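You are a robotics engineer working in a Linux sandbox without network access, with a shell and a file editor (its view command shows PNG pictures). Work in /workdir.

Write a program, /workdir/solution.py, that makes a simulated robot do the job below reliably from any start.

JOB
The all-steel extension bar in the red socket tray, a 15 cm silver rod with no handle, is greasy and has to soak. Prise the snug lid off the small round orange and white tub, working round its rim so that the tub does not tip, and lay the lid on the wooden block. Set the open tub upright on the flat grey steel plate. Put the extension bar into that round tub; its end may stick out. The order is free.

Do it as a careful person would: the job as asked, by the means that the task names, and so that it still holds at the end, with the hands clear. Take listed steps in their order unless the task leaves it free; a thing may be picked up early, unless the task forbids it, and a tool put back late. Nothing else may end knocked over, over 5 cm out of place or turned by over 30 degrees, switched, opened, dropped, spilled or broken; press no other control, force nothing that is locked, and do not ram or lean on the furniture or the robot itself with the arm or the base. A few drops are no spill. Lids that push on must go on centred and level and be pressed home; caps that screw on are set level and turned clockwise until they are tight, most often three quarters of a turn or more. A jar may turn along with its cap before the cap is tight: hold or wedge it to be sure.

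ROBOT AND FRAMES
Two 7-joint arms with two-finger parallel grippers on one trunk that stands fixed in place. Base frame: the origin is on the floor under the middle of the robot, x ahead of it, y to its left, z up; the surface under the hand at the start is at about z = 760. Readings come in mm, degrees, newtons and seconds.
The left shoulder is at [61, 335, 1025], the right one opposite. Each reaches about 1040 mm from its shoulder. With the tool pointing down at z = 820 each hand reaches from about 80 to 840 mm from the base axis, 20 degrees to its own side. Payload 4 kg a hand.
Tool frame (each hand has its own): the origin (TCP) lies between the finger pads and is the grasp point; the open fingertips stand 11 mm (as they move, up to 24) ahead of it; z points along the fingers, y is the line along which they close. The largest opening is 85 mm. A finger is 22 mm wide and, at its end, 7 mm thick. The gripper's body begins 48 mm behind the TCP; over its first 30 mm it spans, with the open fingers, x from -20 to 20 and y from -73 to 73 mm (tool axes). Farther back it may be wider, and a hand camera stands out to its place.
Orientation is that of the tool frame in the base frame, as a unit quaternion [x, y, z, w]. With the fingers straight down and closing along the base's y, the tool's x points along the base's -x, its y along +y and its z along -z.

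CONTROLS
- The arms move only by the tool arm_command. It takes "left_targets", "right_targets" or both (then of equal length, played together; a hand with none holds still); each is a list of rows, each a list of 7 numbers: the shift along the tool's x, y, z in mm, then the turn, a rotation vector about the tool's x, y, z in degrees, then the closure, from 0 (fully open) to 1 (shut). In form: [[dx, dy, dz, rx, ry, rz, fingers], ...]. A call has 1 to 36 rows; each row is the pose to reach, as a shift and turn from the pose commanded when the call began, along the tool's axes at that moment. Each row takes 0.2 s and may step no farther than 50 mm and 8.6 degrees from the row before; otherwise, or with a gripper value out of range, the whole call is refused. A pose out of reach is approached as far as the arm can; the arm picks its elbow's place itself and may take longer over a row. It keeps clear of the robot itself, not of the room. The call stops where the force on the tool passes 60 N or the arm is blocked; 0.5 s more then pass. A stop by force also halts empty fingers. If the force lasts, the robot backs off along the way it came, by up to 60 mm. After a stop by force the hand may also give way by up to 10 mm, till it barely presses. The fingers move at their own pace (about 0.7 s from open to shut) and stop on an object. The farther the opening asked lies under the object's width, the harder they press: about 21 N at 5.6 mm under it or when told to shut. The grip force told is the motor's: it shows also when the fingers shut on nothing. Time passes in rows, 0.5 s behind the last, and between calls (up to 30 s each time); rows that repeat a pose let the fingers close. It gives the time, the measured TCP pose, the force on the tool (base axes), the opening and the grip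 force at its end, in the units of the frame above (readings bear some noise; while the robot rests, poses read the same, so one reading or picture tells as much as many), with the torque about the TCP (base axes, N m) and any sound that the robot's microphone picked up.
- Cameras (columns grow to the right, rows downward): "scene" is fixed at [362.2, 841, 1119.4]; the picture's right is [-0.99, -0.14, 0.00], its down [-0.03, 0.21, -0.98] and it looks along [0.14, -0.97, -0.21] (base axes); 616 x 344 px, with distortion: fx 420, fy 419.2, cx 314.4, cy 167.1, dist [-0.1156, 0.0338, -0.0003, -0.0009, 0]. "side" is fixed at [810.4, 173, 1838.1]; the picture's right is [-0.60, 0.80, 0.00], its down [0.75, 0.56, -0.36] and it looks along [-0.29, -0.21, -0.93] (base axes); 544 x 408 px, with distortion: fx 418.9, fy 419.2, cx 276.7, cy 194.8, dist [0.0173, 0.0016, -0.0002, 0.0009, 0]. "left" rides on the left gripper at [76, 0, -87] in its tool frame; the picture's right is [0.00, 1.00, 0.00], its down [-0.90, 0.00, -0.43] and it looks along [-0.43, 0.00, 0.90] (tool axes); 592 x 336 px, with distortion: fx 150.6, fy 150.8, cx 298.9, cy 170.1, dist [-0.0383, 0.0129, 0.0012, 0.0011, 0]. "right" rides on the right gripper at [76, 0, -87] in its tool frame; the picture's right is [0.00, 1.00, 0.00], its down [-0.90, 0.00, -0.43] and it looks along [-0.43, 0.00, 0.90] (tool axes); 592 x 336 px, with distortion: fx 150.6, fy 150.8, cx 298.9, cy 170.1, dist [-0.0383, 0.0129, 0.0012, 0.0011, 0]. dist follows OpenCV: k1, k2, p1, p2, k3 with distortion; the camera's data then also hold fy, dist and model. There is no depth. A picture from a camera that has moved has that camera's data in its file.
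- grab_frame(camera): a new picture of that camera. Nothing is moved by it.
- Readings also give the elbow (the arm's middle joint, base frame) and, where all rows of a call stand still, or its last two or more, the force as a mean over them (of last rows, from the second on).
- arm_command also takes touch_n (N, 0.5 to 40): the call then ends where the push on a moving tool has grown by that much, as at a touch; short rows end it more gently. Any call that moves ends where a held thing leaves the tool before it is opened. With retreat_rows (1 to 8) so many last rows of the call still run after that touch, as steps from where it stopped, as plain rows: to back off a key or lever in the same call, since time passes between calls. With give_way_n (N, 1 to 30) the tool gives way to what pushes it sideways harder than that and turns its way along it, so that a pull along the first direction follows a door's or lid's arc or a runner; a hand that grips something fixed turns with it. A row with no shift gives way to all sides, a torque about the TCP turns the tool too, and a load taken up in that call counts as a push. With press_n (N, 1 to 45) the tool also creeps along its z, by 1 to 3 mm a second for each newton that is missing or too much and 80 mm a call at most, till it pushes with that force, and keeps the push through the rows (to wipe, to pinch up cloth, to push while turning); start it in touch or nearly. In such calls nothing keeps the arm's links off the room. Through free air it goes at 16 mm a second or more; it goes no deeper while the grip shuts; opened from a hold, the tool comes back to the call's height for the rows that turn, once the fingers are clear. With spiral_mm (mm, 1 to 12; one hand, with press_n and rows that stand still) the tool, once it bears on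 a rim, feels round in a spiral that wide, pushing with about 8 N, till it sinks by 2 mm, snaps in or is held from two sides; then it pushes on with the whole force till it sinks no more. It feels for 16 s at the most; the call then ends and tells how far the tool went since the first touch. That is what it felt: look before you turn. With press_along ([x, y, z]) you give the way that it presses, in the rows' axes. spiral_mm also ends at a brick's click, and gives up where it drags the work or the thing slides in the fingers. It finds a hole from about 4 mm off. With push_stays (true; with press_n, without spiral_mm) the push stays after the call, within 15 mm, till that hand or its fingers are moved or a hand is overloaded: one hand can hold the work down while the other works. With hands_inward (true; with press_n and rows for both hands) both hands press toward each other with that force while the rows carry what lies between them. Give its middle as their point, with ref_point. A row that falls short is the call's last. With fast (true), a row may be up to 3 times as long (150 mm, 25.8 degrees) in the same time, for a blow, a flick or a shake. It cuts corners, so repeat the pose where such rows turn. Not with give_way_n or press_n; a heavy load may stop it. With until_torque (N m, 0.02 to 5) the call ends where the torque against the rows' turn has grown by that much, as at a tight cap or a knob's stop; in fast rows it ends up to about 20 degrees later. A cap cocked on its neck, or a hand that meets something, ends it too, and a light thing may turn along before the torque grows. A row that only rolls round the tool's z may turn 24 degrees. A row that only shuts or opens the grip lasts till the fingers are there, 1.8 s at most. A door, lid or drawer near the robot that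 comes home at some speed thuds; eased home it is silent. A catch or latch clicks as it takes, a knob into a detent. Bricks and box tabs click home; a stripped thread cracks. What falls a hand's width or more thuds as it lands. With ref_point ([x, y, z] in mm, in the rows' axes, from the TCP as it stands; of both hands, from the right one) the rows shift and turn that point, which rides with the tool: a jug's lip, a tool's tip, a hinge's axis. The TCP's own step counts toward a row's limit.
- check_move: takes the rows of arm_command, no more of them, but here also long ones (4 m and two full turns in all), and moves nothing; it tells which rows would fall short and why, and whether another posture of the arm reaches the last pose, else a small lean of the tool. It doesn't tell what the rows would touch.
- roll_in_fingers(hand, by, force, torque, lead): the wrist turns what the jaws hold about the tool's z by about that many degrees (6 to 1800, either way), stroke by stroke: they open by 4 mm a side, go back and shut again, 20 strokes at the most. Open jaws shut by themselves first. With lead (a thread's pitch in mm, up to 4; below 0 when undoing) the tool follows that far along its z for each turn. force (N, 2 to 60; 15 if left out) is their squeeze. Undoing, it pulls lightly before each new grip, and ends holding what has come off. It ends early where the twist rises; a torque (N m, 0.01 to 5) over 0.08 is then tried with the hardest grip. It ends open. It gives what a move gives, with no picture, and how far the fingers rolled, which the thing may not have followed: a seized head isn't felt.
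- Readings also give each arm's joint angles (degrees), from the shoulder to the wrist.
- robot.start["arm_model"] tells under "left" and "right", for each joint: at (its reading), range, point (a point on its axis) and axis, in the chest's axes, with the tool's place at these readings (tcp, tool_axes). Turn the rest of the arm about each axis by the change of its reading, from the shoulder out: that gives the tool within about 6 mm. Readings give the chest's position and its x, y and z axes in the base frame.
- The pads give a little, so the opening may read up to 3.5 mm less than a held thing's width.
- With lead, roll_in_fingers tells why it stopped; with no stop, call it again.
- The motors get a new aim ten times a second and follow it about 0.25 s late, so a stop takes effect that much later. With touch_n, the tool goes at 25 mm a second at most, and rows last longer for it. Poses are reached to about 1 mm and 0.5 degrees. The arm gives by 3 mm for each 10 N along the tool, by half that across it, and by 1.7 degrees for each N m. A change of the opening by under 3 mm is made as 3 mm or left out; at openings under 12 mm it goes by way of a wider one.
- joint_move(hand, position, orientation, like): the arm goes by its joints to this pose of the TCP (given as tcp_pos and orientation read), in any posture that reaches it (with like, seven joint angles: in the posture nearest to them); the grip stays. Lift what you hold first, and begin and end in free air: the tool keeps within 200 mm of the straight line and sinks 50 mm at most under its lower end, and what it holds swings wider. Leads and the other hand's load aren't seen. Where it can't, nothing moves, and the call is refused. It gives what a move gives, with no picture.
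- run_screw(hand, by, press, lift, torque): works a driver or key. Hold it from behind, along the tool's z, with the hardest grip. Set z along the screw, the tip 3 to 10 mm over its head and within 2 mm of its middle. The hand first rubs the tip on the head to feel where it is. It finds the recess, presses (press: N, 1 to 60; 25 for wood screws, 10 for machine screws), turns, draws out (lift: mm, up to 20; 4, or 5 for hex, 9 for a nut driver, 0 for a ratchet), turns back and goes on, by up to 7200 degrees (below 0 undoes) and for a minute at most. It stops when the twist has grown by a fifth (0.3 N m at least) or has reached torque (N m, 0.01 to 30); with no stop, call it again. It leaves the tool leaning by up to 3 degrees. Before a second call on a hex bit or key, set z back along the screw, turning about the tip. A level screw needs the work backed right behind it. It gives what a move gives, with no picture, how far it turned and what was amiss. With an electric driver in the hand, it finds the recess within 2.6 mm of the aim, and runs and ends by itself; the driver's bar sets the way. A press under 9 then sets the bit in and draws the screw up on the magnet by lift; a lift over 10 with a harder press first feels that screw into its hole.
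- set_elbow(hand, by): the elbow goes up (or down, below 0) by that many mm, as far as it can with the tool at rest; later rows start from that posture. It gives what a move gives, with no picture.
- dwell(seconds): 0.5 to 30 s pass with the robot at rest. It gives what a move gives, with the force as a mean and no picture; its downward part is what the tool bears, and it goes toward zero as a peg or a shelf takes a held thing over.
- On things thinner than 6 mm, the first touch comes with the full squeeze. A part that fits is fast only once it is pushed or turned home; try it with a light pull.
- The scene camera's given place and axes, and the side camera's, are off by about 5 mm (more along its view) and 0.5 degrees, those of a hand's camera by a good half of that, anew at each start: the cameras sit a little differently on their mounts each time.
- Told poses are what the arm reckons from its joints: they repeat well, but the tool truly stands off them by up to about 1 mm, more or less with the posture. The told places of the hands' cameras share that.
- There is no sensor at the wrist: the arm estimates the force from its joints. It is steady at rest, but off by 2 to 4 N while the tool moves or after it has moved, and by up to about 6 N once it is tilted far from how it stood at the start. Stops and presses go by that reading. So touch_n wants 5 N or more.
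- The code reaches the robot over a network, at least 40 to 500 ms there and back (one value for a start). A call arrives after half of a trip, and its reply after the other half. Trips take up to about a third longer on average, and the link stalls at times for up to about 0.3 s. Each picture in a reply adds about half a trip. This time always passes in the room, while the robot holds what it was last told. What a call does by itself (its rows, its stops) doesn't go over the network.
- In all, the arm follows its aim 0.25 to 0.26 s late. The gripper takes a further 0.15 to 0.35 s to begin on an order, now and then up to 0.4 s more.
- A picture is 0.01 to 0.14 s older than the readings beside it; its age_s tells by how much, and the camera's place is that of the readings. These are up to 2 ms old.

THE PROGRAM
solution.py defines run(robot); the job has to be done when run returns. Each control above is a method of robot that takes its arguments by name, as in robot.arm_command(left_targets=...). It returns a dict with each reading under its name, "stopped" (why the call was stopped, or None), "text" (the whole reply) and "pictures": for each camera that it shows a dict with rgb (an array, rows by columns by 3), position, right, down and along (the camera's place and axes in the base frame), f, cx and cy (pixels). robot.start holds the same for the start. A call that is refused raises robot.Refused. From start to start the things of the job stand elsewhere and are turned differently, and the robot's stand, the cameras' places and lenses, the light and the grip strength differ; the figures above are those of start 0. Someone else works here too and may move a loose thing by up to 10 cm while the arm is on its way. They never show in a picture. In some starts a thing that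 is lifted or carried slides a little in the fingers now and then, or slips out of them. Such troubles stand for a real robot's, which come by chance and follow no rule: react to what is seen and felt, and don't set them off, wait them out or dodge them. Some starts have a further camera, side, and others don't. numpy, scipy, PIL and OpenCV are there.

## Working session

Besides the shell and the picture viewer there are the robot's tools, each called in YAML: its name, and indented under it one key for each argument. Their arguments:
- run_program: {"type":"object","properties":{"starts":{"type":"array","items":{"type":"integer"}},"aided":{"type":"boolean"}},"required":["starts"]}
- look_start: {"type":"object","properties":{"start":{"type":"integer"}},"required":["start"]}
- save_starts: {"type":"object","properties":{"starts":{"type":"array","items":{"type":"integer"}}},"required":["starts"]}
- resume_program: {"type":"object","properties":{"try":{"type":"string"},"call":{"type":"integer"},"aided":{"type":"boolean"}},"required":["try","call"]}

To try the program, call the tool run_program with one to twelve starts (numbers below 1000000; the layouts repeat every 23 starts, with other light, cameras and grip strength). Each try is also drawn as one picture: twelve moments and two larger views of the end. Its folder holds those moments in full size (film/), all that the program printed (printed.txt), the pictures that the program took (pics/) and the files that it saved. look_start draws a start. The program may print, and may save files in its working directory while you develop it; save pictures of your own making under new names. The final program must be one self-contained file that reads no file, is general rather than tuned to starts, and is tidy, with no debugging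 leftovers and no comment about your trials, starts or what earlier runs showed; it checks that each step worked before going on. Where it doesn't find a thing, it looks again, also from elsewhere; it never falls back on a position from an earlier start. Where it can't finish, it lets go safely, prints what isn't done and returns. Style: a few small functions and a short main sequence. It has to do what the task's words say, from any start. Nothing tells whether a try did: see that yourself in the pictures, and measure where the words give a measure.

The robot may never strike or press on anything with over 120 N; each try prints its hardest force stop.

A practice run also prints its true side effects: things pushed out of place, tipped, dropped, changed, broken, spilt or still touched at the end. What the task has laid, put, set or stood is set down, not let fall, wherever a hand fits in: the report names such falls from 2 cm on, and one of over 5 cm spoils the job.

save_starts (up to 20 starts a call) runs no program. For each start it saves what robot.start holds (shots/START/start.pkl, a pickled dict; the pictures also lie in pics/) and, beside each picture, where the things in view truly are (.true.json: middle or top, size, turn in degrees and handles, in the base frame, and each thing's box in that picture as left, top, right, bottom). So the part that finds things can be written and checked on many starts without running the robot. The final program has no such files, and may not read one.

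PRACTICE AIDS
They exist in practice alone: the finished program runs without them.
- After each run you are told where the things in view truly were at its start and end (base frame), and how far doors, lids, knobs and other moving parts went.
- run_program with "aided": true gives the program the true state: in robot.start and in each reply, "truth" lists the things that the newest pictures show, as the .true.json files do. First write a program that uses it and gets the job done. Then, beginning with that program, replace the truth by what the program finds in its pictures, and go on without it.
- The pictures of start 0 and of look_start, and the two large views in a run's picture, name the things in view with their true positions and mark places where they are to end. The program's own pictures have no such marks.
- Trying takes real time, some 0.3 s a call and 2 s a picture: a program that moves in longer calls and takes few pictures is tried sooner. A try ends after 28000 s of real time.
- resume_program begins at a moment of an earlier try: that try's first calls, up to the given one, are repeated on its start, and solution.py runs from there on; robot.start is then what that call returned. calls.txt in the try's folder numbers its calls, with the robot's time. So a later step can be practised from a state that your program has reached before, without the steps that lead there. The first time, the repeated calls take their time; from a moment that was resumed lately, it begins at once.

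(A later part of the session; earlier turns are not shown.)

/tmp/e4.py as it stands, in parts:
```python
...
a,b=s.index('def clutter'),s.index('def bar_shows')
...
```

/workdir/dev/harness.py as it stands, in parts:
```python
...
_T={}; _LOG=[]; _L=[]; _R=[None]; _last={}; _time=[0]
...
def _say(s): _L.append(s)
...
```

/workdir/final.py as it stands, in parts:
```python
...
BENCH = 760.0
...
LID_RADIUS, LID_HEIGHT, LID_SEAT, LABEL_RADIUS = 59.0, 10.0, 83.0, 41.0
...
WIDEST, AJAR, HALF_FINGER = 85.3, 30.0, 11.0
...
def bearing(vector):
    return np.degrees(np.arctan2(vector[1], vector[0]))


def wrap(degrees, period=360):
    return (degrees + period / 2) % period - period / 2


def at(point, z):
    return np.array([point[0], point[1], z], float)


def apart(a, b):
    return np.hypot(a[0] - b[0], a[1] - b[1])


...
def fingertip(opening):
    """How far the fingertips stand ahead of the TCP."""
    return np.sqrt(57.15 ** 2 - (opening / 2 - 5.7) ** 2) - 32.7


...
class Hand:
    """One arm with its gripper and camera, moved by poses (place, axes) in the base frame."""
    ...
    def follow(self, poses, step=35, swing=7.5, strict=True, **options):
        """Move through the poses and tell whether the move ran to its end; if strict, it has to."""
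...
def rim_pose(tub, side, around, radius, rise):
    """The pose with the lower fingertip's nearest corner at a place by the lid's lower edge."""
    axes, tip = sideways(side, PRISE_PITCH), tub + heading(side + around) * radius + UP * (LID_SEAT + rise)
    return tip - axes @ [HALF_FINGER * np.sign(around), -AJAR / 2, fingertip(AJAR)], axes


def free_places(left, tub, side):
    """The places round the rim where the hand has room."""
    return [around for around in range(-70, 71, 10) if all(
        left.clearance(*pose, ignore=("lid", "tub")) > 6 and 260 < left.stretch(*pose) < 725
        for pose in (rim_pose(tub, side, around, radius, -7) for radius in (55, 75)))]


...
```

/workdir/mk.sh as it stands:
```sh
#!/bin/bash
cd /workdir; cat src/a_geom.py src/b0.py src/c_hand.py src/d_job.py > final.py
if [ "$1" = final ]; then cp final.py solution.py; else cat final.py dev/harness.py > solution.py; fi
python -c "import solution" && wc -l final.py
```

run_program:
  starts: [187,188,189,190,191,192,193,194,195,196,197,198]

```text
start 187: the program ran to its end; ended at 266 s after 140 calls; force stops 0; side effects: none; picture: runs/053_start187/film.png
truly, at the start (base frame, mm): lid middle [610.0, 249.0, 848.0], turned -146.0 degrees; oak bench block middle [704.0, 399.0, 790.0], turned 52.0 degrees; hand cleaner tub middle [610.0, 249.0, 805.0], turned -146.0 degrees; surface plate middle [335.0, -6.0, 777.0], turned -11.0 degrees; extension bar middle [749.0, -226.0, 773.0], turned 135.0 degrees; drive socket middle [627.0, -137.0, 786.0], turned 45.0 degrees; drive socket middle [623.0, -183.0, 786.0], turned 45.0 degrees; drive socket middle [619.0, -230.0, 786.0], turned 45.0 degrees; drive socket middle [691.0, -200.0, 785.0], turned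 45.0 degrees; drive socket middle [687.0, -247.0, 785.0], turned 45.0 degrees; drive socket middle [682.0, -294.0, 784.0], turned 45.0 degrees; socket tray middle [735.0, -212.0, 782.0], turned 45.0 degrees
truly, at the end (base frame, mm): lid middle [702.0, 399.0, 825.0], turned -37.0 degrees; oak bench block middle [704.0, 399.0, 790.0], turned 52.0 degrees; hand cleaner tub middle [335.0, -7.0, 839.0], turned -147.0 degrees; surface plate middle [335.0, -6.0, 777.0], turned -11.0 degrees; extension bar middle [322.0, 14.0, 862.0], turned 120.0 degrees
Done.

start 188: the program ran to its end; ended at 263 s after 152 calls; force stops 0; side effects: none; picture: runs/053_start188/film.png
truly, at the start (base frame, mm): lid middle [522.0, 221.0, 848.0], turned -130.0 degrees; oak bench block middle [671.0, 373.0, 790.0], turned -132.0 degrees; hand cleaner tub middle [522.0, 221.0, 805.0], turned -130.0 degrees; surface plate middle [415.0, 69.0, 777.0], turned 136.0 degrees; extension bar middle [785.0, -191.0, 773.0], turned 135.0 degrees; drive socket middle [658.0, -148.0, 786.0], turned 45.0 degrees; drive socket middle [663.0, -101.0, 786.0], turned 45.0 degrees; drive socket middle [654.0, -195.0, 786.0], turned 45.0 degrees; drive socket middle [726.0, -165.0, 785.0], turned 45.0 degrees
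truly, at the end (base frame, mm): lid middle [671.0, 372.0, 825.0], turned -36.0 degrees; oak bench block middle [671.0, 373.0, 790.0], turned -132.0 degrees; hand cleaner tub middle [415.0, 67.0, 839.0], turned -131.0 degrees; surface plate middle [415.0, 68.0, 777.0], turned 136.0 degrees; extension bar middle [405.0, 86.0, 861.0], turned 120.0 degrees
Done.

start 189: the program ran to its end; ended at 294 s after 148 calls; force stops 0; side effects: none; picture: runs/053_start189/film.png
truly, at the start (base frame, mm): lid middle [624.0, 148.0, 848.0], turned 67.0 degrees; oak bench block middle [727.0, 346.0, 790.0], turned -28.0 degrees; hand cleaner tub middle [624.0, 148.0, 805.0], turned 67.0 degrees; surface plate middle [344.0, -66.0, 777.0], turned -134.0 degrees; extension bar middle [749.0, -297.0, 773.0], turned 135.0 degrees; drive socket middle [627.0, -207.0, 786.0], turned 45.0 degrees; drive socket middle [623.0, -254.0, 786.0], turned 45.0 degrees; drive socket middle [619.0, -301.0, 786.0], turned 45.0 degrees; drive socket middle [691.0, -271.0, 785.0], turned 45.0 degrees; drive socket middle [687.0, -318.0, 785.0], turned 45.0 degrees
truly, at the end (base frame, mm): lid middle [723.0, 350.0, 825.0], turned 97.0 degrees; oak bench block middle [727.0, 346.0, 790.0], turned -28.0 degrees; hand cleaner tub middle [344.0, -65.0, 839.0], turned 67.0 degrees; surface plate middle [344.0, -66.0, 777.0], turned -134.0 degrees; extension bar middle [330.0, -44.0, 863.0], turned 119.0 degrees
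Done.

start 190: the program ran to its end; ended at 263 s after 150 calls; force stops 0; side effects: none; picture: runs/053_start190/film.png
truly, at the start (base frame, mm): lid middle [520.0, 147.0, 848.0], turned 62.0 degrees; oak bench block middle [682.0, 254.0, 790.0], turned -23.0 degrees; hand cleaner tub middle [520.0, 147.0, 805.0], turned 62.0 degrees; surface plate middle [359.0, 52.0, 777.0], turned -134.0 degrees; extension bar middle [785.0, -191.0, 773.0], turned 135.0 degrees; drive socket middle [658.0, -148.0, 786.0], turned 45.0 degrees; drive socket middle [654.0, -195.0, 786.0], turned 45.0 degrees; drive socket middle [663.0, -101.0, 786.0], turned 45.0 degrees; drive socket middle [726.0, -165.0, 785.0], turned 45.0 degrees; drive socket middle [722.0, -212.0, 785.0], turned 45.0 degrees; drive socket middle [718.0, -258.0, 784.0], turned 45.0 degrees
truly, at the end (base frame, mm): lid middle [682.0, 255.0, 825.0], turned 81.0 degrees; oak bench block middle [682.0, 254.0, 790.0], turned -23.0 degrees; hand cleaner tub middle [360.0, 54.0, 839.0], turned 61.0 degrees; surface plate middle [359.0, 52.0, 777.0], turned -134.0 degrees; extension bar middle [347.0, 70.0, 860.0], turned 120.0 degrees
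Done.

start 191: the program ran to its end; ended at 257 s after 150 calls; force stops 0; side effects: none; picture: runs/053_start191/film.png
truly, at the start (base frame, mm): lid middle [523.0, 237.0, 848.0], turned 112.0 degrees; oak bench block middle [758.0, 300.0, 790.0], turned 48.0 degrees; hand cleaner tub middle [523.0, 237.0, 805.0], turned 112.0 degrees; surface plate middle [438.0, 38.0, 777.0], turned -30.0 degrees; extension bar middle [749.0, -226.0, 773.0], turned 135.0 degrees; drive socket middle [627.0, -137.0, 786.0], turned 45.0 degrees
truly, at the end (base frame, mm): lid middle [759.0, 301.0, 825.0], turned -126.0 degrees; oak bench block middle [758.0, 300.0, 790.0], turned 48.0 degrees; hand cleaner tub middle [439.0, 35.0, 839.0], turned 114.0 degrees; surface plate middle [438.0, 38.0, 777.0], turned -30.0 degrees; extension bar middle [427.0, 54.0, 861.0], turned 120.0 degrees
Done.

start 192: the program ran to its end; ended at 373 s after 199 calls; force stops 0; side effects: none; picture: runs/053_start192/film.png
truly, at the start (base frame, mm): lid middle [534.0, 131.0, 848.0], turned 67.0 degrees; oak bench block middle [665.0, 348.0, 790.0], turned -6.0 degrees; hand cleaner tub middle [534.0, 131.0, 805.0], turned 67.0 degrees; surface plate middle [352.0, 20.0, 777.0], turned -145.0 degrees; extension bar middle [785.0, -191.0, 773.0], turned 135.0 degrees; drive socket middle [663.0, -101.0, 786.0], turned 45.0 degrees; drive socket middle [658.0, -148.0, 786.0], turned 45.0 degrees; drive socket middle [654.0, -195.0, 786.0], turned 45.0 degrees; drive socket middle [726.0, -165.0, 785.0], turned 45.0 degrees; drive socket middle [722.0, -212.0, 785.0], turned 45.0 degrees; drive socket middle [718.0, -258.0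, 784.0], turned 45.0 degrees; socket tray middle [771.0, -177.0, 782.0], turned 45.0 degrees
truly, at the end (base frame, mm): lid middle [661.0, 351.0, 825.0], turned 117.0 degrees; oak bench block middle [665.0, 348.0, 790.0], turned -6.0 degrees; hand cleaner tub middle [349.0, 22.0, 839.0], turned 70.0 degrees; surface plate middle [352.0, 20.0, 777.0], turned -145.0 degrees; extension bar middle [336.0, 44.0, 863.0], turned 120.0 degrees
Setback: the bar was missed
Done.

start 193: the program ran to its end; ended at 344 s after 211 calls; force stops 0; side effects: none; picture: runs/053_start193/film.png
truly, at the start (base frame, mm): lid middle [545.0, 200.0, 848.0], turned 155.0 degrees; oak bench block middle [692.0, 302.0, 790.0], turned -24.0 degrees; hand cleaner tub middle [545.0, 200.0, 805.0], turned 155.0 degrees; surface plate middle [344.0, 1.0, 777.0], turned -173.0 degrees; extension bar middle [749.0, -226.0, 773.0], turned 135.0 degrees; drive socket middle [627.0, -137.0, 786.0], turned 45.0 degrees; drive socket middle [623.0, -183.0, 786.0], turned 45.0 degrees; drive socket middle [619.0, -230.0, 786.0], turned 45.0 degrees; drive socket middle [691.0, -200.0, 785.0], turned 45.0 degrees; drive socket middle [687.0, -247.0, 785.0], turned 45.0 degrees
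truly, at the end (base frame, mm): lid middle [691.0, 299.0, 825.0], turned 172.0 degrees; oak bench block middle [692.0, 302.0, 790.0], turned -24.0 degrees; hand cleaner tub middle [347.0, 0.0, 839.0], turned 168.0 degrees; surface plate middle [344.0, 1.0, 777.0], turned -173.0 degrees; extension bar middle [333.0, 22.0, 863.0], turned 121.0 degrees
Setback: the left hand was stopped (stopped in row 4 (left hand): the held thing left the tool; the commanded pose is now the measured one)
Setback: the left hand was stopped (stopped in row 6 (left hand): the held thing left the tool; the commanded pose is now the measured one)
Setback: the left hand was stopped (stopped in row 3 (left hand): the held thing left the tool; the commanded pose is now the measured one)
Done.

start 194: the program ran to its end; ended at 1009 s after 576 calls; force stops 0; side effects: none; picture: runs/053_start194/film.png
truly, at the start (base frame, mm): lid middle [561.0, 149.0, 848.0], turned -175.0 degrees; oak bench block middle [738.0, 238.0, 790.0], turned 134.0 degrees; hand cleaner tub middle [561.0, 149.0, 805.0], turned -175.0 degrees; surface plate middle [423.0, -26.0, 777.0], turned -32.0 degrees; extension bar middle [785.0, -262.0, 773.0], turned 135.0 degrees; drive socket middle [663.0, -172.0, 786.0], turned 45.0 degrees; drive socket middle [658.0, -219.0, 786.0], turned 45.0 degrees; drive socket middle [654.0, -265.0, 786.0], turned 45.0 degrees; drive socket middle [726.0, -236.0, 785.0], turned 45.0 degrees
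truly, at the end (base frame, mm): lid middle [738.0, 241.0, 825.0], turned -170.0 degrees; oak bench block middle [738.0, 238.0, 790.0], turned 134.0 degrees; hand cleaner tub middle [418.0, -26.0, 839.0], turned 179.0 degrees; surface plate middle [423.0, -26.0, 777.0], turned -32.0 degrees; extension bar middle [408.0, -3.0, 862.0], turned 117.0 degrees
Setback: the lid has not come loose
Setback: the lid has not come loose
Setback: the lid has not come loose
Setback: the lid has not come loose
Setback: the bar is not well in the fingers
Done.

start 195: the program ran to its end; ended at 268 s after 169 calls; force stops 0; side effects: none; picture: runs/053_start195/film.png
truly, at the start (base frame, mm): lid middle [462.0, 73.0, 848.0], turned 42.0 degrees; oak bench block middle [690.0, 361.0, 790.0], turned 118.0 degrees; hand cleaner tub middle [462.0, 73.0, 805.0], turned 42.0 degrees; surface plate middle [351.0, -119.0, 777.0], turned 135.0 degrees; extension bar middle [714.0, -262.0, 773.0], turned 135.0 degrees; drive socket middle [592.0, -172.0, 786.0], turned 45.0 degrees; drive socket middle [588.0, -219.0, 786.0], turned 45.0 degrees; drive socket middle [583.0, -265.0, 786.0], turned 45.0 degrees; drive socket middle [655.0, -236.0, 785.0], turned 45.0 degrees; drive socket middle [651.0, -282.0, 785.0], turned 45.0 degrees; drive socket middle [647.0, -329.0, 784.0], turned 45.0 degrees; socket tray middle [700.0, -248.0, 782.0], turned 45.0 degrees; drive socket middle [719.0, -299.0, 784.0], turned 45.0 degrees; nut driver middle [757.0, -219.0, 779.0], turned 133.0 degrees
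truly, at the end (base frame, mm): lid middle [685.0, 362.0, 825.0], turned 95.0 degrees; oak bench block middle [690.0, 361.0, 790.0], turned 118.0 degrees; hand cleaner tub middle [352.0, -120.0, 839.0], turned 44.0 degrees; surface plate middle [351.0, -119.0, 777.0], turned 135.0 degrees; extension bar middle [338.0, -93.0, 866.0], turned 115.0 degrees
Setback: the right hand was stopped (stopped in row 5 (right hand): the held thing left the tool; the commanded pose is now the measured one)
Done.

start 196: the program ran to its end; ended at 324 s after 152 calls; force stops 0; side effects: none; picture: runs/053_start196/film.png
truly, at the start (base frame, mm): lid middle [486.0, 100.0, 848.0], turned -39.0 degrees; oak bench block middle [665.0, 241.0, 790.0], turned -11.0 degrees; hand cleaner tub middle [486.0, 100.0, 805.0], turned -39.0 degrees; surface plate middle [376.0, -48.0, 777.0], turned 110.0 degrees; extension bar middle [785.0, -262.0, 773.0], turned 135.0 degrees
truly, at the end (base frame, mm): lid middle [665.0, 242.0, 825.0], turned 0.0 degrees; oak bench block middle [665.0, 241.0, 790.0], turned -11.0 degrees; hand cleaner tub middle [377.0, -50.0, 839.0], turned -36.0 degrees; surface plate middle [376.0, -48.0, 777.0], turned 110.0 degrees; extension bar middle [365.0, -31.0, 861.0], turned 118.0 degrees
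Done.

start 197: the program ran to its end; ended at 294 s after 148 calls; force stops 0; side effects: none; picture: runs/053_start197/film.png
truly, at the start (base frame, mm): lid middle [501.0, 117.0, 848.0], turned 166.0 degrees; oak bench block middle [641.0, 250.0, 790.0], turned 8.0 degrees; hand cleaner tub middle [501.0, 117.0, 805.0], turned 166.0 degrees; surface plate middle [419.0, -18.0, 777.0], turned -33.0 degrees; extension bar middle [750.0, -226.0, 773.0], turned 135.0 degrees; drive socket middle [627.0, -136.0, 786.0], turned 45.0 degrees; drive socket middle [623.0, -183.0, 786.0], turned 45.0 degrees; drive socket middle [619.0, -230.0, 786.0], turned 45.0 degrees; drive socket middle [691.0, -200.0, 785.0], turned 45.0 degrees; drive socket middle [687.0, -247.0, 785.0], turned 45.0 degrees; drive socket middle [682.0, -293.0, 784.0], turned 45.0 degrees; socket tray middle [735.0, -212.0, 782.0], turned 45.0 degrees
truly, at the end (base frame, mm): lid middle [641.0, 252.0, 825.0], turned -144.0 degrees; oak bench block middle [641.0, 250.0, 790.0], turned 8.0 degrees; hand cleaner tub middle [420.0, -20.0, 839.0], turned 167.0 degrees; surface plate middle [419.0, -18.0, 777.0], turned -33.0 degrees; extension bar middle [406.0, 0.0, 862.0], turned 119.0 degrees
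Done.

start 198: the program ran to its end; ended at 255 s after 153 calls; force stops 0; side effects: none; picture: runs/053_start198/film.png
truly, at the start (base frame, mm): lid middle [644.0, 213.0, 848.0], turned 92.0 degrees; oak bench block middle [788.0, 324.0, 790.0], turned -177.0 degrees; hand cleaner tub middle [644.0, 213.0, 805.0], turned 92.0 degrees; surface plate middle [435.0, -83.0, 777.0], turned -34.0 degrees; extension bar middle [785.0, -262.0, 773.0], turned 135.0 degrees; drive socket middle [663.0, -172.0, 786.0], turned 45.0 degrees; drive socket middle [658.0, -219.0, 786.0], turned 45.0 degrees; drive socket middle [654.0, -265.0, 786.0], turned 45.0 degrees; drive socket middle [726.0, -236.0, 785.0], turned 45.0 degrees; drive socket middle [722.0, -282.0, 785.0], turned 45.0 degrees
truly, at the end (base frame, mm): lid middle [787.0, 323.0, 825.0], turned 134.0 degrees; oak bench block middle [788.0, 324.0, 790.0], turned -177.0 degrees; hand cleaner tub middle [435.0, -85.0, 839.0], turned 92.0 degrees; surface plate middle [435.0, -83.0, 777.0], turned -34.0 degrees; extension bar middle [423.0, -66.0, 862.0], turned 120.0 degrees
Done.
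```

View /workdir/runs/053_start194/film.png

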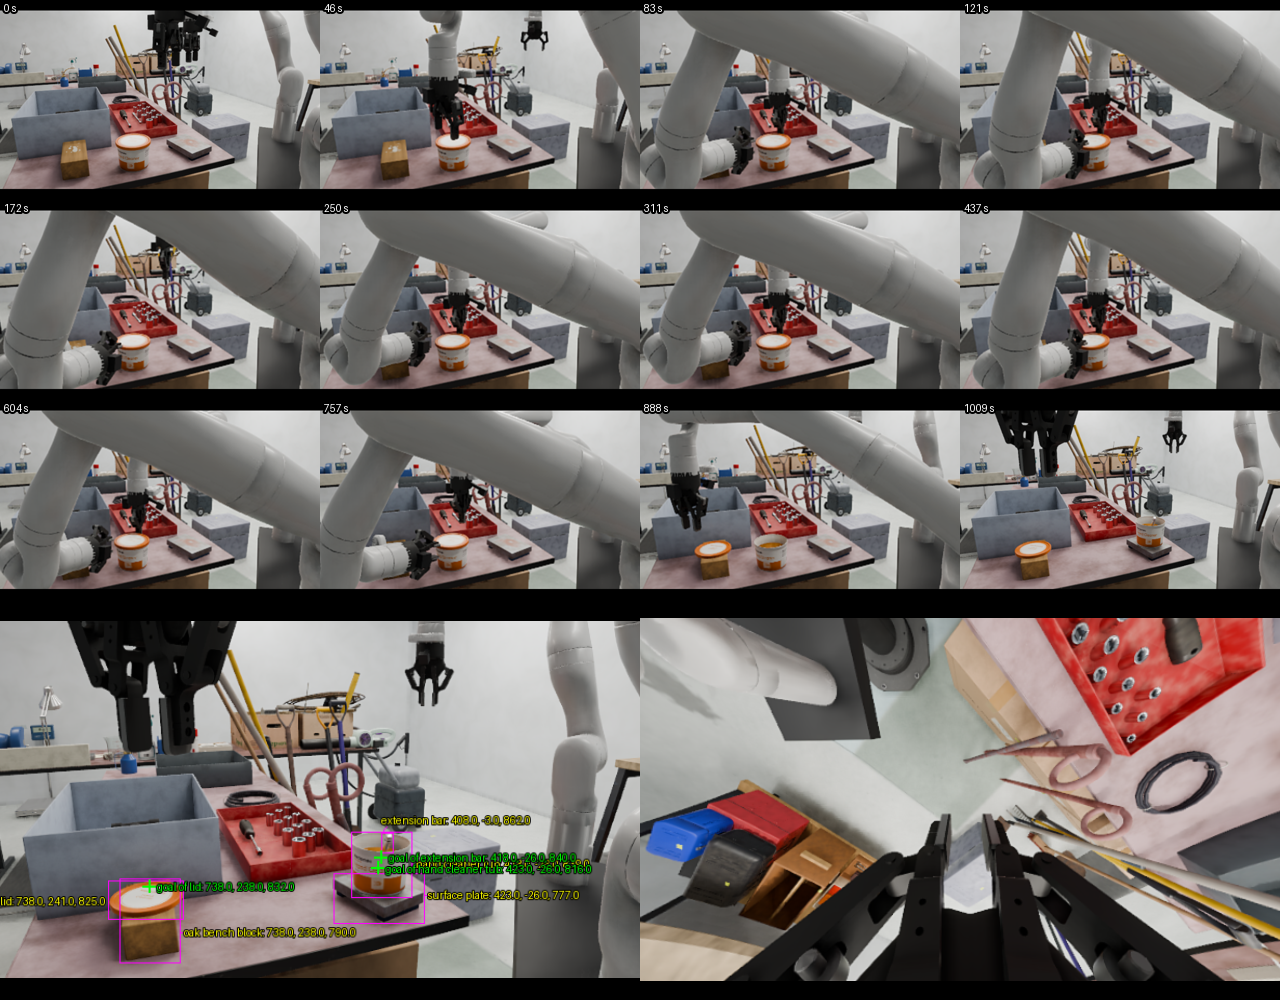

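```bash
cd /workdir && cmp solution.py final.py && echo clean && ls runs/053_start194/pics/*.png | xargs -n1 basename | tr '\n' ' '; echo; cat dev/harness.py; cat dev/l1.sh; cat dev/mkres.py; ls -d runs/*start10 runs/*start33 runs/*start56 runs/*start125 runs/*start148 runs/*start171 2>/dev/null
```

```text
clean
000_left.png 000_right.png 000_scene.png 000_side.png 005_left.png 006_right.png 013_left.png 021_right.png 024_right.png 030_left.png 034_left.png 037_left.png 041_left.png 044_left.png 055_right.png 119_right.png 129_left.png 136_right.png 139_right.png 145_left.png 148_left.png 152_left.png 155_left.png 158_left.png 168_right.png 225_right.png 234_left.png 241_right.png 244_right.png 249_left.png 253_left.png 256_left.png 259_left.png 262_left.png 272_right.png 326_right.png 335_left.png 342_right.png 345_right.png 350_left.png 353_left.png 356_left.png 359_left.png 363_left.png 372_right.png 426_right.png 434_left.png 441_right.png 444_right.png 449_left.png 452_left.png 455_left.png 458_left.png 461_left.png 469_right.png 522_right.png 532_left.png 534_left.png 540_left.png 543_left.png 546_left.png 550_left.png 552_left.png 557_left.png 560_left.png 566_left.png 571_right.png 572_right.png 576_right.png 580_right.png 583_right.png 588_right.png 596_right.png 597_right.png 600_right.png 603_right.png 607_right.png 610_right.png 615_right.png 620_right.png 628_right.png 629_right.png 


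# ================= development harness
import pickle, builtins, sys, traceback
_T={}; _LOG=[]; _L=[]; _R=[None]; _last={}; _time=[0]
_N={'lid':'lid','tub':'hand cleaner tub','block':'oak bench block','plate':'surface plate','bar':'extension bar'}
def _say(s): _L.append(s)
def print(*a): _say('\n!! '+' '.join(map(str,a))+(' %s'%_J if 'reach' in str(a) else '')); builtins.print(*(str(x)[:60] for x in a))
_J={}
def _note(rep):
    for h in('left','right'):
        if h+'_joint angles' in rep: _J[h]=[int(q) for q in rep[h+'_joint angles']]
    for t in rep.get('truth',[]) or []:
        _T[t['name']]=t
        if t['name'] in _N.values():
            v=[int(x) for x in t['centre']]+[t['tilt']]; k=t['name']
            if k in _last and max(abs(a-b) for a,b in zip(v,_last[k]))>2: _say('{%s %d,%d,%d t%d}'%(k.split()[-1],*v)); _last[k]=v
            _last.setdefault(k,v)
class _Robot:
    def __init__(s,r): s._r=r; s.start=r.start; s.Refused=r.Refused; s.n=0; s.checks=0
    def __getattr__(s,k):
        f=getattr(s._r,k)
        def g(**kw):
            rep=f(**kw); s.n+=1
            if k=='check_move':
                s.checks+=1
                if 'short' in rep['text']: _X.append('%d %s %s'%(s.n,_J.get(list(kw)[0][:-8]),rep['text'][:200]))
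            else: _note(rep); _time[0]=rep.get('time_s',_time[0])
            if k=='joint_move': _X.append('%d park %s %s'%(s.n,kw['hand'],_J[kw['hand']]))
            if rep.get('stopped'): _say('[stop#%d %s]'%(s.n,str(rep['stopped'])[:60]))
            if rep.get('heard'): _say('[heard %s]'%rep['heard'])
            return rep
        return g
_X=[]
_vi=View.__init__
def _init(s,p,h):
    _vi(s,p,h); s.k=len(_LOG)
    _LOG.append(dict(pic=p,name=h.name,pos=h.pos,axes=h.axes,opening=h.opening,cast=h.cast,mount=h.mount.copy(),T=dict(_T),tag='/'.join(f.name for f in traceback.extract_stack()[-5:-1] if f.name not in('look','w','<listcomp>','persist','_run')),call=_R[0].n))
View.__init__=_init
_loc=locate
def locate(views,name,*a,**k):
    f=_loc(views,name,*a,**k); e=''
    t=_T.get(_N.get(name,'extension bar'))
    if t:
        c=at(t['centre'],0)
        if name=='tray': c=c+20*heading(t['yaw'])
        if name=='bin': c=c+30*heading(t['yaw'])+350*heading(t['yaw']-90)
        e='%d,%d'%tuple(np.round(f.foot-c)[:2])
    else: e='@%d,%d'%tuple(f.foot[:2])
    _say('%s%d:%.2f(%s%s)'%(name,views[-1].k,f.score,e,'^%d'%(f.foot[2]-BENCH) if name in('lid','tub') else ''))
    return f
def _wrap(n):
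    f=globals()[n]
    def w(*a,**k):
        _say('\n<%s #%d %ds>'%(n,_R[0].n,_time[0])); r=f(*a,**k)
        if n=='calibrate' and 'lid' in _T: _say('cal err %s L%s R%s'%((a[0].things['lid'].foot-_T['lid']['centre'])[:2].round(1),a[0].mount.round(1),a[1].mount.round(1)))
        if n=='flank': _say('side %d %s room%s'%(r,_J['left'],free_places(a[0],a[2],r)[::len(free_places(a[0],a[2],r))-1 or 1]))
        if n in('pinch_lid','grip_wall','grip_bar'): _say('op %.1f %s'%(a[0].opening,_J[a[0].name]))
        return r
    globals()[n]=w
for _n in 'calibrate flank prise pinch_lid lay_lid tub_to_plate grip_wall set_tub bar_to_tub grip_bar draw_bar dip_bar'.split(): _wrap(_n)
_run=run
def run(robot):
    _note(robot.start); r=_R[0]=_Robot(robot)
    try: _run(r)
    finally:
        _say('calls %d checks %d'%(r.n,r.checks))
        pickle.dump(_LOG,open('log2.pkl','wb')); open('lines.txt','w').write(' '.join(_L)+'\n'); open('short.txt','w').write('\n'.join(_X)+'\n')
_oh=tail_length
def tail_length(*a):
    r=_oh(*a); _say('tail%d'%r); return r
_ls=lid_slide
def lid_slide(v):
    r=_ls(v); t=_T.get('lid')
    _say('slide %d'%r+(' true %d'%((np.array(t['centre'])-v.hand.pos)@v.tool[:,2]-51) if t else '')); return r
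_fo=Hand.follow
def _follow(s,poses,*a,**k):
    try: ok=False; ok=_fo(s,poses,*a,**k); return ok
    finally:
        if not ok and not s.reply.get('stopped'): _say('[short#%d %s %s]'%(_R[0].n,(s.pos-poses[-1][0]).round(),s.reply['text'][:100].replace('\n',' ')))
Hand.follow=_follow
_fb=fix_bar
def fix_bar(*a):
    v,m,al=r=_fb(*a); t=_T.get('extension bar')
    _say('fix z%d s%d'%(m[2],np.degrees(np.arcsin(al[2])))+(' err%s'%((m-t['centre'])@turn(UP*bearing(al))).round().astype(int) if t else '')); return r
_go=grip_options
def grip_options(right,view,m,al):
    r=_go(right,view,m,al); _say('opts%d best%d'%(len(r),(r[0][3][1]-m)@al if r else 0)); return r
_ls2=np.linalg.lstsq
def _lstsq(a,b,**k):
    r=_ls2(a,b,**k); _say('res%.1f'%abs(a@r[0]-b).max()); return r
np.linalg.lstsq=_lstsq
#!/bin/bash
# l1.sh RUN START [from-pattern] [maxchars]
d=/workdir/runs/$(printf %03d $1)_start$2; sed -n "/${3:-.}/,\$p" $d/lines.txt | tr '\n' ' ' | sed 's/  */ /g; s/0\.\([0-9][0-9]\)(/\1(/g; s/stopped in row \([0-9]*\) ([a-z]* hand):/r\1/g; s/; the commanded pose is now the measured one//g' | head -c ${4:-1600}; echo
# mkres.py RUN_START step [view index of tub grip]: solution.py that goes on from a resumed moment
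import sys; sys.path.insert(0,'/workdir/dev')
from pv import *
run_,step=sys.argv[1:3]; log=pickle.load(open(rundir(run_)+'/log2.pkl','rb'))
views=[mkview(dict(e,mount=np.zeros(3))) for e in log[:4]]; things={}
for name in("lid","block","plate","tray","bin"): things[name]=search(views,name,things)
things['tub']=things['lid']._replace(foot=at(things['lid'].foot,BENCH)); things['bar']=locate(views,'bar',things['tray'].foot,240,[4])
things['lid']=Thing(1,things['block'].foot+UP*60,0)
if step=='bar': things['tub']=Thing(1,things['plate'].foot+UP*34,0)
cal={e['name']:(e['cast'].tolist(),e['mount'].tolist()) for e in log}
model=load(0)['arm_model']; rs={h:float(np.sign(np.dot(model[h]['axis'][6],model[h]['tool_axes'][2]))) for h in cal}
extra=''
if len(sys.argv)>3:
    e=log[int(sys.argv[3])]
    extra=f'''
    left=hands[0]; src=np.array({e['pos'].tolist()}),np.array({e['axes'].tolist()}); hold=src[0]-things['tub'].foot
    left.asked=0; left.take("tub", [(*src[1].T @ (heading(around) * 40 - hold - UP * 5), 10) for around in range(0, 360, 45)]); left.load=left.load._replace(source=src)
    try: plate_past_tub(left,left.axes@src[1].T@hold)
    except Setback as t: print('Setback:',t)
'''
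s=open('/workdir/final.py').read()+open('/workdir/dev/harness.py').read()+f'''
def _run(robot):
    things={{k:Thing(s,np.array(f),y) for k,(s,f,y) in {({k:(float(t.score),t.foot.tolist(),float(t.yaw)) for k,t in things.items()})}.items()}}
    hands=[]
    for name,(cast,mount) in sorted({cal}.items()):
        h=Hand.__new__(Hand); h.robot,h.name,h.things,h.reply=robot,name,things,robot.dwell(seconds=.5); h.side=1 if name=='left' else -1
        h.shoulder=np.array([61.,335.*h.side,1025.]); h.roll_sense={rs}[name]; h.cast,h.mount=np.array(cast),np.array(mount)
        h.aim,h.asked,h.heard,h.load,h.balked=(h.pos,h.axes),min(h.opening,85),'',None,[]; hands.append(h)
{extra}
    print([persist(f,hands) for f in {'(tub_to_plate,withdraw)' if step=='tub' else '(bar_to_tub,withdraw)'}])
'''
open('/workdir/solution.py','w').write(s)
runs/015_start10
runs/018_start10
runs/019_start10
runs/021_start33
runs/027_start10
runs/028_start56
runs/034_start125
runs/044_start148
runs/051_start171
```

```bash
cd /workdir && cp final.py final_053.py && ./mk.sh && cat >> solution.py <<'EOF'

_rp=rim_pose
_pr=prise
def prise(left,right,tub,side):
    room=free_places(left,tub,side); _say('PRISE side %s room %s tub %s'%(side,room,tub.round(1)))
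    fo=left.follow
    def f(poses,*a,**k):
        r=fo(poses,*a,**k)
        if a and a[0]==3:
            tip=left.pos+left.axes@[0,-AJAR/2,fingertip(AJAR)]
            _say('\n  lift ang %d r %.1f z %.1f err %s F %s op %.1f'%(wrap(bearing(tip-tub)-side),apart(tip,tub),tip[2]-BENCH-LID_SEAT,(left.pos-poses[-1][0]).round(1),left.reply['left_contact_force'],left.opening))
        return r
    left.follow=f
    try: return _pr(left,right,tub,side)
    finally: del left.follow
_persist=persist
def persist(step,hands,goes=12):
    if step.__name__ in('tub_to_plate','bar_to_tub'): return False
    return _persist(step,hands,2)
EOF
python -c "import solution"; for r in 034_start125 044_start148 051_start171; do grep -h -A1 "<flank" runs/$r/lines.txt | cut -c1-330; done; grep -h -o "side [0-9]* \[[^]]*\] room\[[^]]*\]" runs/0{36,44,45,51}_*/lines.txt | sed 's/\[[^]]*\] room/ /' | sort | uniq -c | sort -k1nr
```

```text
945 final.py
<flank #37 58s> lid12:0.90(@558,148^83) side 100 [-36, 60, -15, 98, -59, 69, 62] room[-70, 70] 
<prise #48 78s> [heard pop] lid13:0.78(@559,151^83) 
<flank #37 61s> lid12:0.89(@559,147^83) side 100 [-36, 60, -15, 98, -59, 68, 62] room[-70, 70] 
<prise #48 83s> [heard pop] lid13:0.82(@559,149^83) 
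<flank #37 63s> lid12:0.91(@559,148^83) side 100 [-35, 60, -14, 98, -60, 69, 63] room[-70, 70] 
<prise #48 85s> [heard pop] lid13:0.78(@558,149^83) 
     18 side 80  [-70, 70]
      8 side 100  [-70, 70]
      7 side 110  [-60, 70]
      6 side 110  [-70, 70]
      2 side 90  [-70, 70]
      2 side 90  [0, 70]
      1 side 80  [-20, 50]
      1 side 80  [-30, 30]
      1 side 80  [-30, 50]
      1 side 80  [-40, 30]
      1 side 90  [-60, 70]
```

run_program:
  starts: [194]
  aided: true

```text
start 194: the program ran to its end; ended at 236 s after 147 calls; force stops 0; side effects: none; picture: runs/054_start194/film.png
truly, at the start (base frame, mm): lid middle [561.0, 149.0, 848.0], turned -175.0 degrees; oak bench block middle [738.0, 238.0, 790.0], turned 134.0 degrees; hand cleaner tub middle [561.0, 149.0, 805.0], turned -175.0 degrees; surface plate middle [423.0, -26.0, 777.0], turned -32.0 degrees; extension bar middle [785.0, -262.0, 773.0], turned 135.0 degrees; drive socket middle [663.0, -172.0, 786.0], turned 45.0 degrees; drive socket middle [658.0, -219.0, 786.0], turned 45.0 degrees; drive socket middle [654.0, -265.0, 786.0], turned 45.0 degrees; drive socket middle [726.0, -236.0, 785.0], turned 45.0 degrees
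truly, at the end (base frame, mm): lid middle [739.0, 239.0, 825.0], turned -148.0 degrees; oak bench block middle [738.0, 238.0, 790.0], turned 134.0 degrees; hand cleaner tub middle [422.0, -28.0, 839.0], turned -174.0 degrees; surface plate middle [423.0, -26.0, 777.0], turned -32.0 degrees; extension bar middle [410.0, -7.0, 862.0], turned 118.0 degrees
Done.
```

```bash
cd /workdir && sed -n '1,/<pinch_lid/p' runs/054_start194/lines.txt | cut -c1-420; diff <(head -60 runs/054_start194/calls.txt) <(head -60 runs/053_start194/calls.txt) | head -20; sed -n 38,112p runs/053_start194/calls.txt | awk '{printf "%s:%s:%s ", $1,$2,substr($4,1,3)}'; echo; sed -n 38,80p runs/054_start194/calls.txt | awk '{printf "%s:%s:%s ", $1,$2,substr($4,1,3)}'
```

```text
lid3:0.81(-11,-1^83) block3:0.89(-14,-4) plate3:0.69(-9,-3) tray3:0.82(-13,8) bin3:0.68(-6,4) bar3:0.65(-5,0) lid4:0.82(-6,-2^83) 
<calibrate #11 19s> lid5:0.89(-2,5^83) lid6:0.93(-2,6^83) lid7:0.80(-6,-2^83) lid8:0.81(-5,-4^83) lid9:0.81(3,-4^83) lid10:0.80(3,1^83) res0.8 cal err [-1.1 -0.5] L[-4.8  1.8 -6.6] R[-4.9 -3.6 -0.5] block11:0.92(0,0) 
<flank #37 56s> lid12:0.92(0,-2^83) side 100 [-31, 59, -8, 99, -64, 73, 66] room[-70, 70] PRISE side 100 room [-70, -60, -50, -40, -30, -20, -10, 0, 10, 20, 30, 40, 50, 60, 70] tub [559.9 148.5 760. ] 
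<prise #47 75s> 
  lift ang -72 r 66.7 z 1.0 err [ 0.2  1.  -0.9] F [1.8, 0.7, -3.3] op 30.9 
  lift ang -43 r 62.0 z -0.1 err [-0.1 -0.4 -2. ] F [4.0, 2.6, -2.6] op 30.3 [heard pop] 
  lift ang 0 r 55.4 z 2.1 err [-0.2 -0.2  0.1] F [1.8, 0.6, 0.5] op 30.0 
  lift ang 43 r 62.3 z 1.7 err [-0.3 -0.7 -0.3] F [2.0, 3.0, -0.4] op 30.0 
  lift ang 73 r 65.4 z 1.7 err [ 0.6  0.2 -0.2] F [2.0, 0.8, 0.3] op 30.0 lid13:0.73(-1,0^83) 
<pinch_lid #66 107s> {lid 561,147,863 t16} {lid 561,144,893 t19} op 8.7 [-26, 52, -11, 102, -68, 70, 61] 
3c3
< 3 1.9 s check_move
---
> 3 2.0 s check_move
7,26c7,26
< 7 13.1 s arm_command
< 8 16.6 s joint_move
< 9 16.6 s check_move
< 10 19.8 s arm_command
< 11 19.8 s grab_frame
< 12 21.6 s arm_command
< 13 24.7 s joint_move
< 14 24.8 s check_move
< 15 28.3 s arm_command
< 16 31.3 s arm_command
< 17 31.3 s grab_frame
< 18 31.4 s check_move
< 19 34.2 s arm_command
< 20 34.3 s grab_frame
< 21 36.3 s arm_command
38:57.9:arm 39:58.1:che 40:62.6:arm 41:64.4:arm 42:64.5:che 43:68.0:arm 44:71.5:arm 45:71.5:gra 46:74.2:arm 47:75.3:arm 48:75.4:che 49:75.4:che 50:77.8:arm 51:80.2:arm 52:81.7:arm 53:83.3:arm 54:85.6:arm 55:87.2:arm 56:88.7:arm 57:91.1:arm 58:92.7:arm 59:94.2:arm 60:96.8:arm 61:98.3:arm 62:99.9:arm 63:102.3:arm 64:103.8:arm 65:104.8:arm 66:107.3:arm 67:109.3:arm 68:110.9:arm 69:113.4:arm 70:115.2:arm 71:116.7:arm 72:119.3:arm 73:121.1:arm 74:122.6:arm 75:125.2:arm 76:127.0:arm 77:128.5:arm 78:131.1:arm 79:132.8:arm 80:133.8:arm 81:136.5:arm 82:138.5:arm 83:140.1:arm 84:142.8:arm 85:144.8:arm 86:146.3:arm 87:149.1:arm 88:151.1:arm 89:152.6:arm 90:155.4:arm 91:157.3:arm 92:158.9:arm 93:161.7:arm 94:163.6:arm 95:166.0:arm 96:166.0:gra 97:167.8:arm 98:169.6:arm 99:171.6:arm 100:174.1:joi 101:174.2:che 102:177.9:arm 103:181.8:arm 104:181.9:gra 105:183.5:arm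 106:198.4:joi 107:198.4:che 108:201.9:arm 109:204.7:arm 110:204.7:gra 111:204.9:che 112:207.8:arm 
38:58.0:arm 39:58.1:che 40:62.7:arm 41:64.7:arm 42:64.7:che 43:68.2:arm 44:71.1:arm 45:71.2:gra 46:74.8:arm 47:75.7:arm 48:75.8:che 49:75.9:che 50:78.2:arm 51:80.6:arm 52:82.2:arm 53:83.7:arm 54:86.3:arm 55:87.8:arm 56:89.4:arm 57:91.7:arm 58:93.3:arm 59:94.9:arm 60:97.5:arm 61:99.0:arm 62:100.6:arm 63:102.9:arm 64:104.5:arm 65:107.0:arm 66:107.0:gra 67:113.2:arm 68:114.8:arm 69:116.5:arm 70:117.6:arm 71:119.8:arm 72:122.6:joi 73:125.0:arm 74:125.0:che 75:129.0:arm 76:129.1:gra 77:132.6:arm 78:132.6:gra 79:140.5:arm 80:142.1:arm 
```

```bash
cd /workdir && cat > dev/res_prise.py <<'EOF'

def _run(robot):
    things={}; hands=[]
    for name in('left','right'):
        h=Hand.__new__(Hand); h.robot,h.name,h.things,h.reply=robot,name,things,robot.start; h.side=1 if name=='left' else -1
        h.shoulder=np.array([61.,335.*h.side,1025.]); h.cast,h.mount=np.zeros(3),np.zeros(3)
        if 'left_tcp_pos' not in h.reply or 'right_tcp_pos' not in h.reply: h.reply=robot.dwell(seconds=.5)
        h.aim,h.asked,h.heard,h.load,h.balked=(h.pos,h.axes),(AJAR if name=='left' else 0),'',None,[]; hands.append(h)
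    left,right=hands
    side=int(round(bearing(-left.axes[:,2])/10)*10)
    tub=at(left.pos-rim_pose(np.zeros(3),side,0,85,-7)[0],BENCH)
    _say('side %d tub %s z %.1f true %s'%(side,tub.round(1),(left.pos-rim_pose(tub,side,0,85,-7)[0])[2],_T.get('lid',{}).get('centre')))
    def skirting(start, end):
        return [rim_pose(tub, side, around, 70, -7) for around in np.linspace(start, end, 2 + abs(end - start) // 18)]
    def state(tag):
        tip=left.pos+left.axes@[0,-AJAR/2,fingertip(AJAR)]
        s='\n %s ang %d r %.1f z %.1f F %s RF %s'%(tag,wrap(bearing(tip-tub)-side),apart(tip,tub),tip[2]-BENCH-LID_SEAT,left.reply['left_contact_force'],left.reply['right_contact_force'])
        _say(s+' lid %s t%s tub %s t%s'%(_T['lid']['centre'],_T['lid']['tilt'],_T['hand cleaner tub']['centre'],_T['hand cleaner tub']['tilt']))
    places=[-70,-35,0,35,70]; here=0
    for reach, rise in ((55.5, 2), (54.5, 4), (53.5, 6)):
        for around in places:
            left.follow(skirting(here, around), 20)
            left.follow([rim_pose(tub, side, around, reach, height) for height in (-7, rise)], 3); state('lift')
            left.follow([rim_pose(tub, side, around, radius, -7) for radius in (reach, 70)], 5)
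            here = around
        if "pop" in left.heard: break
        places.reverse()
EOF
cat final.py dev/harness.py dev/res_prise.py > solution.py && python -c "import solution" && python - <<'EOF'
from PIL import Image
d='/workdir/runs/053_start194/pics/'
names=['055_right','119_right','168_right','225_right','469_right','522_right']
im=Image.new('RGB',(1500,900))
for i,n in enumerate(names):
    a=Image.open(d+n+'.png').crop((170,60,420,285)).resize((500,450),Image.LANCZOS); im.paste(a,((i//2)*500,(i%2)*450))
im.save('/workdir/v/a.png')
EOF
```

```text
(no output)
```

resume_program:
  try: "053_start194"
  call: 47
  aided: true

```text
start 194: the program ran to its end; ended at 104 s after 15 calls; force stops 0; side effects: none; picture: runs/055_start194/film.png
truly, at the start (base frame, mm): lid middle [561.0, 149.0, 848.0], turned -175.0 degrees; oak bench block middle [738.0, 238.0, 790.0], turned 134.0 degrees; hand cleaner tub middle [561.0, 149.0, 805.0], turned -175.0 degrees; surface plate middle [423.0, -26.0, 777.0], turned -32.0 degrees; extension bar middle [785.0, -262.0, 773.0], turned 135.0 degrees; drive socket middle [663.0, -172.0, 786.0], turned 45.0 degrees; drive socket middle [658.0, -219.0, 786.0], turned 45.0 degrees; drive socket middle [654.0, -265.0, 786.0], turned 45.0 degrees; drive socket middle [726.0, -236.0, 785.0], turned 45.0 degrees
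truly, at the end (base frame, mm): lid middle [560.0, 149.0, 849.0], turned -175.0 degrees; oak bench block middle [738.0, 238.0, 790.0], turned 134.0 degrees; hand cleaner tub middle [560.0, 149.0, 805.0], turned -175.0 degrees; surface plate middle [423.0, -26.0, 777.0], turned -32.0 degrees; extension bar middle [785.0, -262.0, 773.0], turned 135.0 degrees; drive socket middle [663.0, -172.0, 786.0], turned 45.0 degrees; drive socket middle [658.0, -219.0, 786.0], turned 45.0 degrees; castor wheel middle [905.0, 113.0, 816.0], turned 44.0 degrees; drive socket middle [726.0, -236.0, 785.0], turned 45.0 degrees; drive socket middle [654.0, -265.0, 786.0], turned 45.0 degrees; socket tray middle [771.0, -248.0, 782.0], turned 45.0 degrees; nut driver middle [827.0, -219.0, 779.0], turned 133.0 degrees; drive socket middle [722.0, -282.0, 785.0], turned 45.0 degrees; drive socket middle [718.0, -329.0, 784.0], turned 45.0 degrees; drive socket middle [790.0, -299.0, 784.0], turned 45.0 degrees; grey tub middle [1011.0, 7.0, 840.0], turned 45.0 degrees
```

View /workdir/v/a.png

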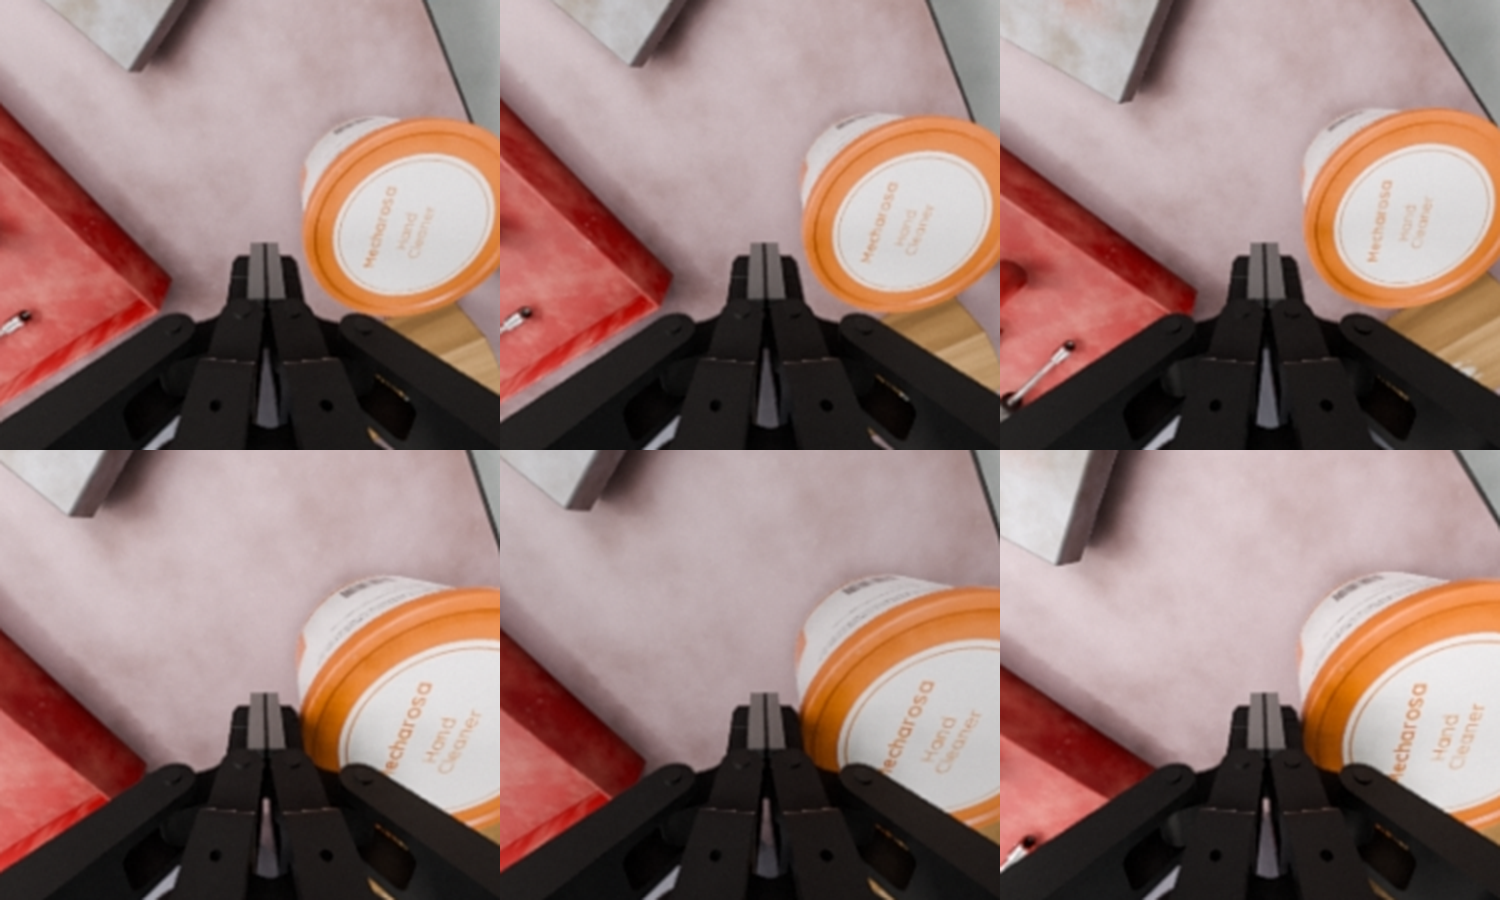

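```bash
cd /workdir && cut -c1-260 runs/055_start194/lines.txt; sed -n 112,480p runs/053_start194/calls.txt | grep -n grab | awk -F: '{print $2}' | awk '{printf "%s@%s ",$1,$2}'; echo; ls runs/053_start194/film; grep -h -o "\[heard [^]]*\]" runs/*/lines.txt | sort | uniq -c | sort -k1nr | head -20
```

```text
side 100 tub [559.4 148.5 760. ] z -0.4 true [561.0, 149.0, 848.0] 
 lift ang -73 r 66.6 z 0.9 F [2.1, 0.9, -4.6] RF [0.4, -1.1, -0.8] lid [560.0, 148.0, 849.0] t1 tub [560.0, 149.0, 805.0] t1 
 lift ang -43 r 62.8 z 0.2 F [3.5, 1.4, -2.7] RF [0.4, -0.8, -1.2] lid [560.0, 149.0, 848.0] t0 tub [560.0, 149.0, 805.0] t0 
 lift ang 0 r 55.2 z 0.4 F [1.0, 0.2, -4.9] RF [0.1, -1.0, -1.0] lid [560.0, 149.0, 848.0] t0 tub [560.0, 149.0, 805.0] t0 [heard pop] 
 lift ang 43 r 62.5 z 2.7 F [2.6, 2.0, 0.3] RF [0.8, -0.8, -0.3] lid [560.0, 149.0, 850.0] t1 tub [560.0, 149.0, 805.0] t0 
 lift ang 73 r 64.8 z 1.4 F [1.9, 1.1, -0.7] RF [0.5, -0.8, -0.7] lid [560.0, 149.0, 850.0] t1 tub [560.0, 149.0, 805.0] t0 calls 15 checks 0
113@207.8 118@216.3 121@219.1 124@221.8 127@224.9 130@228.9 139@242.7 190@338.1 198@353.9 204@376.9 207@380.0 212@388.4 215@391.6 218@394.7 221@397.4 224@401.1 233@414.8 284@510.6 292@526.6 298@548.8 301@551.2 306@559.8 309@563.0 312@566.1 315@569.2 318@573.2 327@587.1 378@682.2 386@698.7 392@722.4 395@724.7 400@733.5 403@736.3 406@739.4 409@742.1 412@746.1 419@757.3 470@848.0 480@870.6 
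00_0s.png
01_46s.png
02_83s.png
03_121s.png
04_172s.png
05_250s.png
06_311s.png
07_437s.png
08_604s.png
09_757s.png
10_888s.png
11_1009s.png
    172 [heard pop]
      7 [heard thud]
      3 [heard thud, thud]
```

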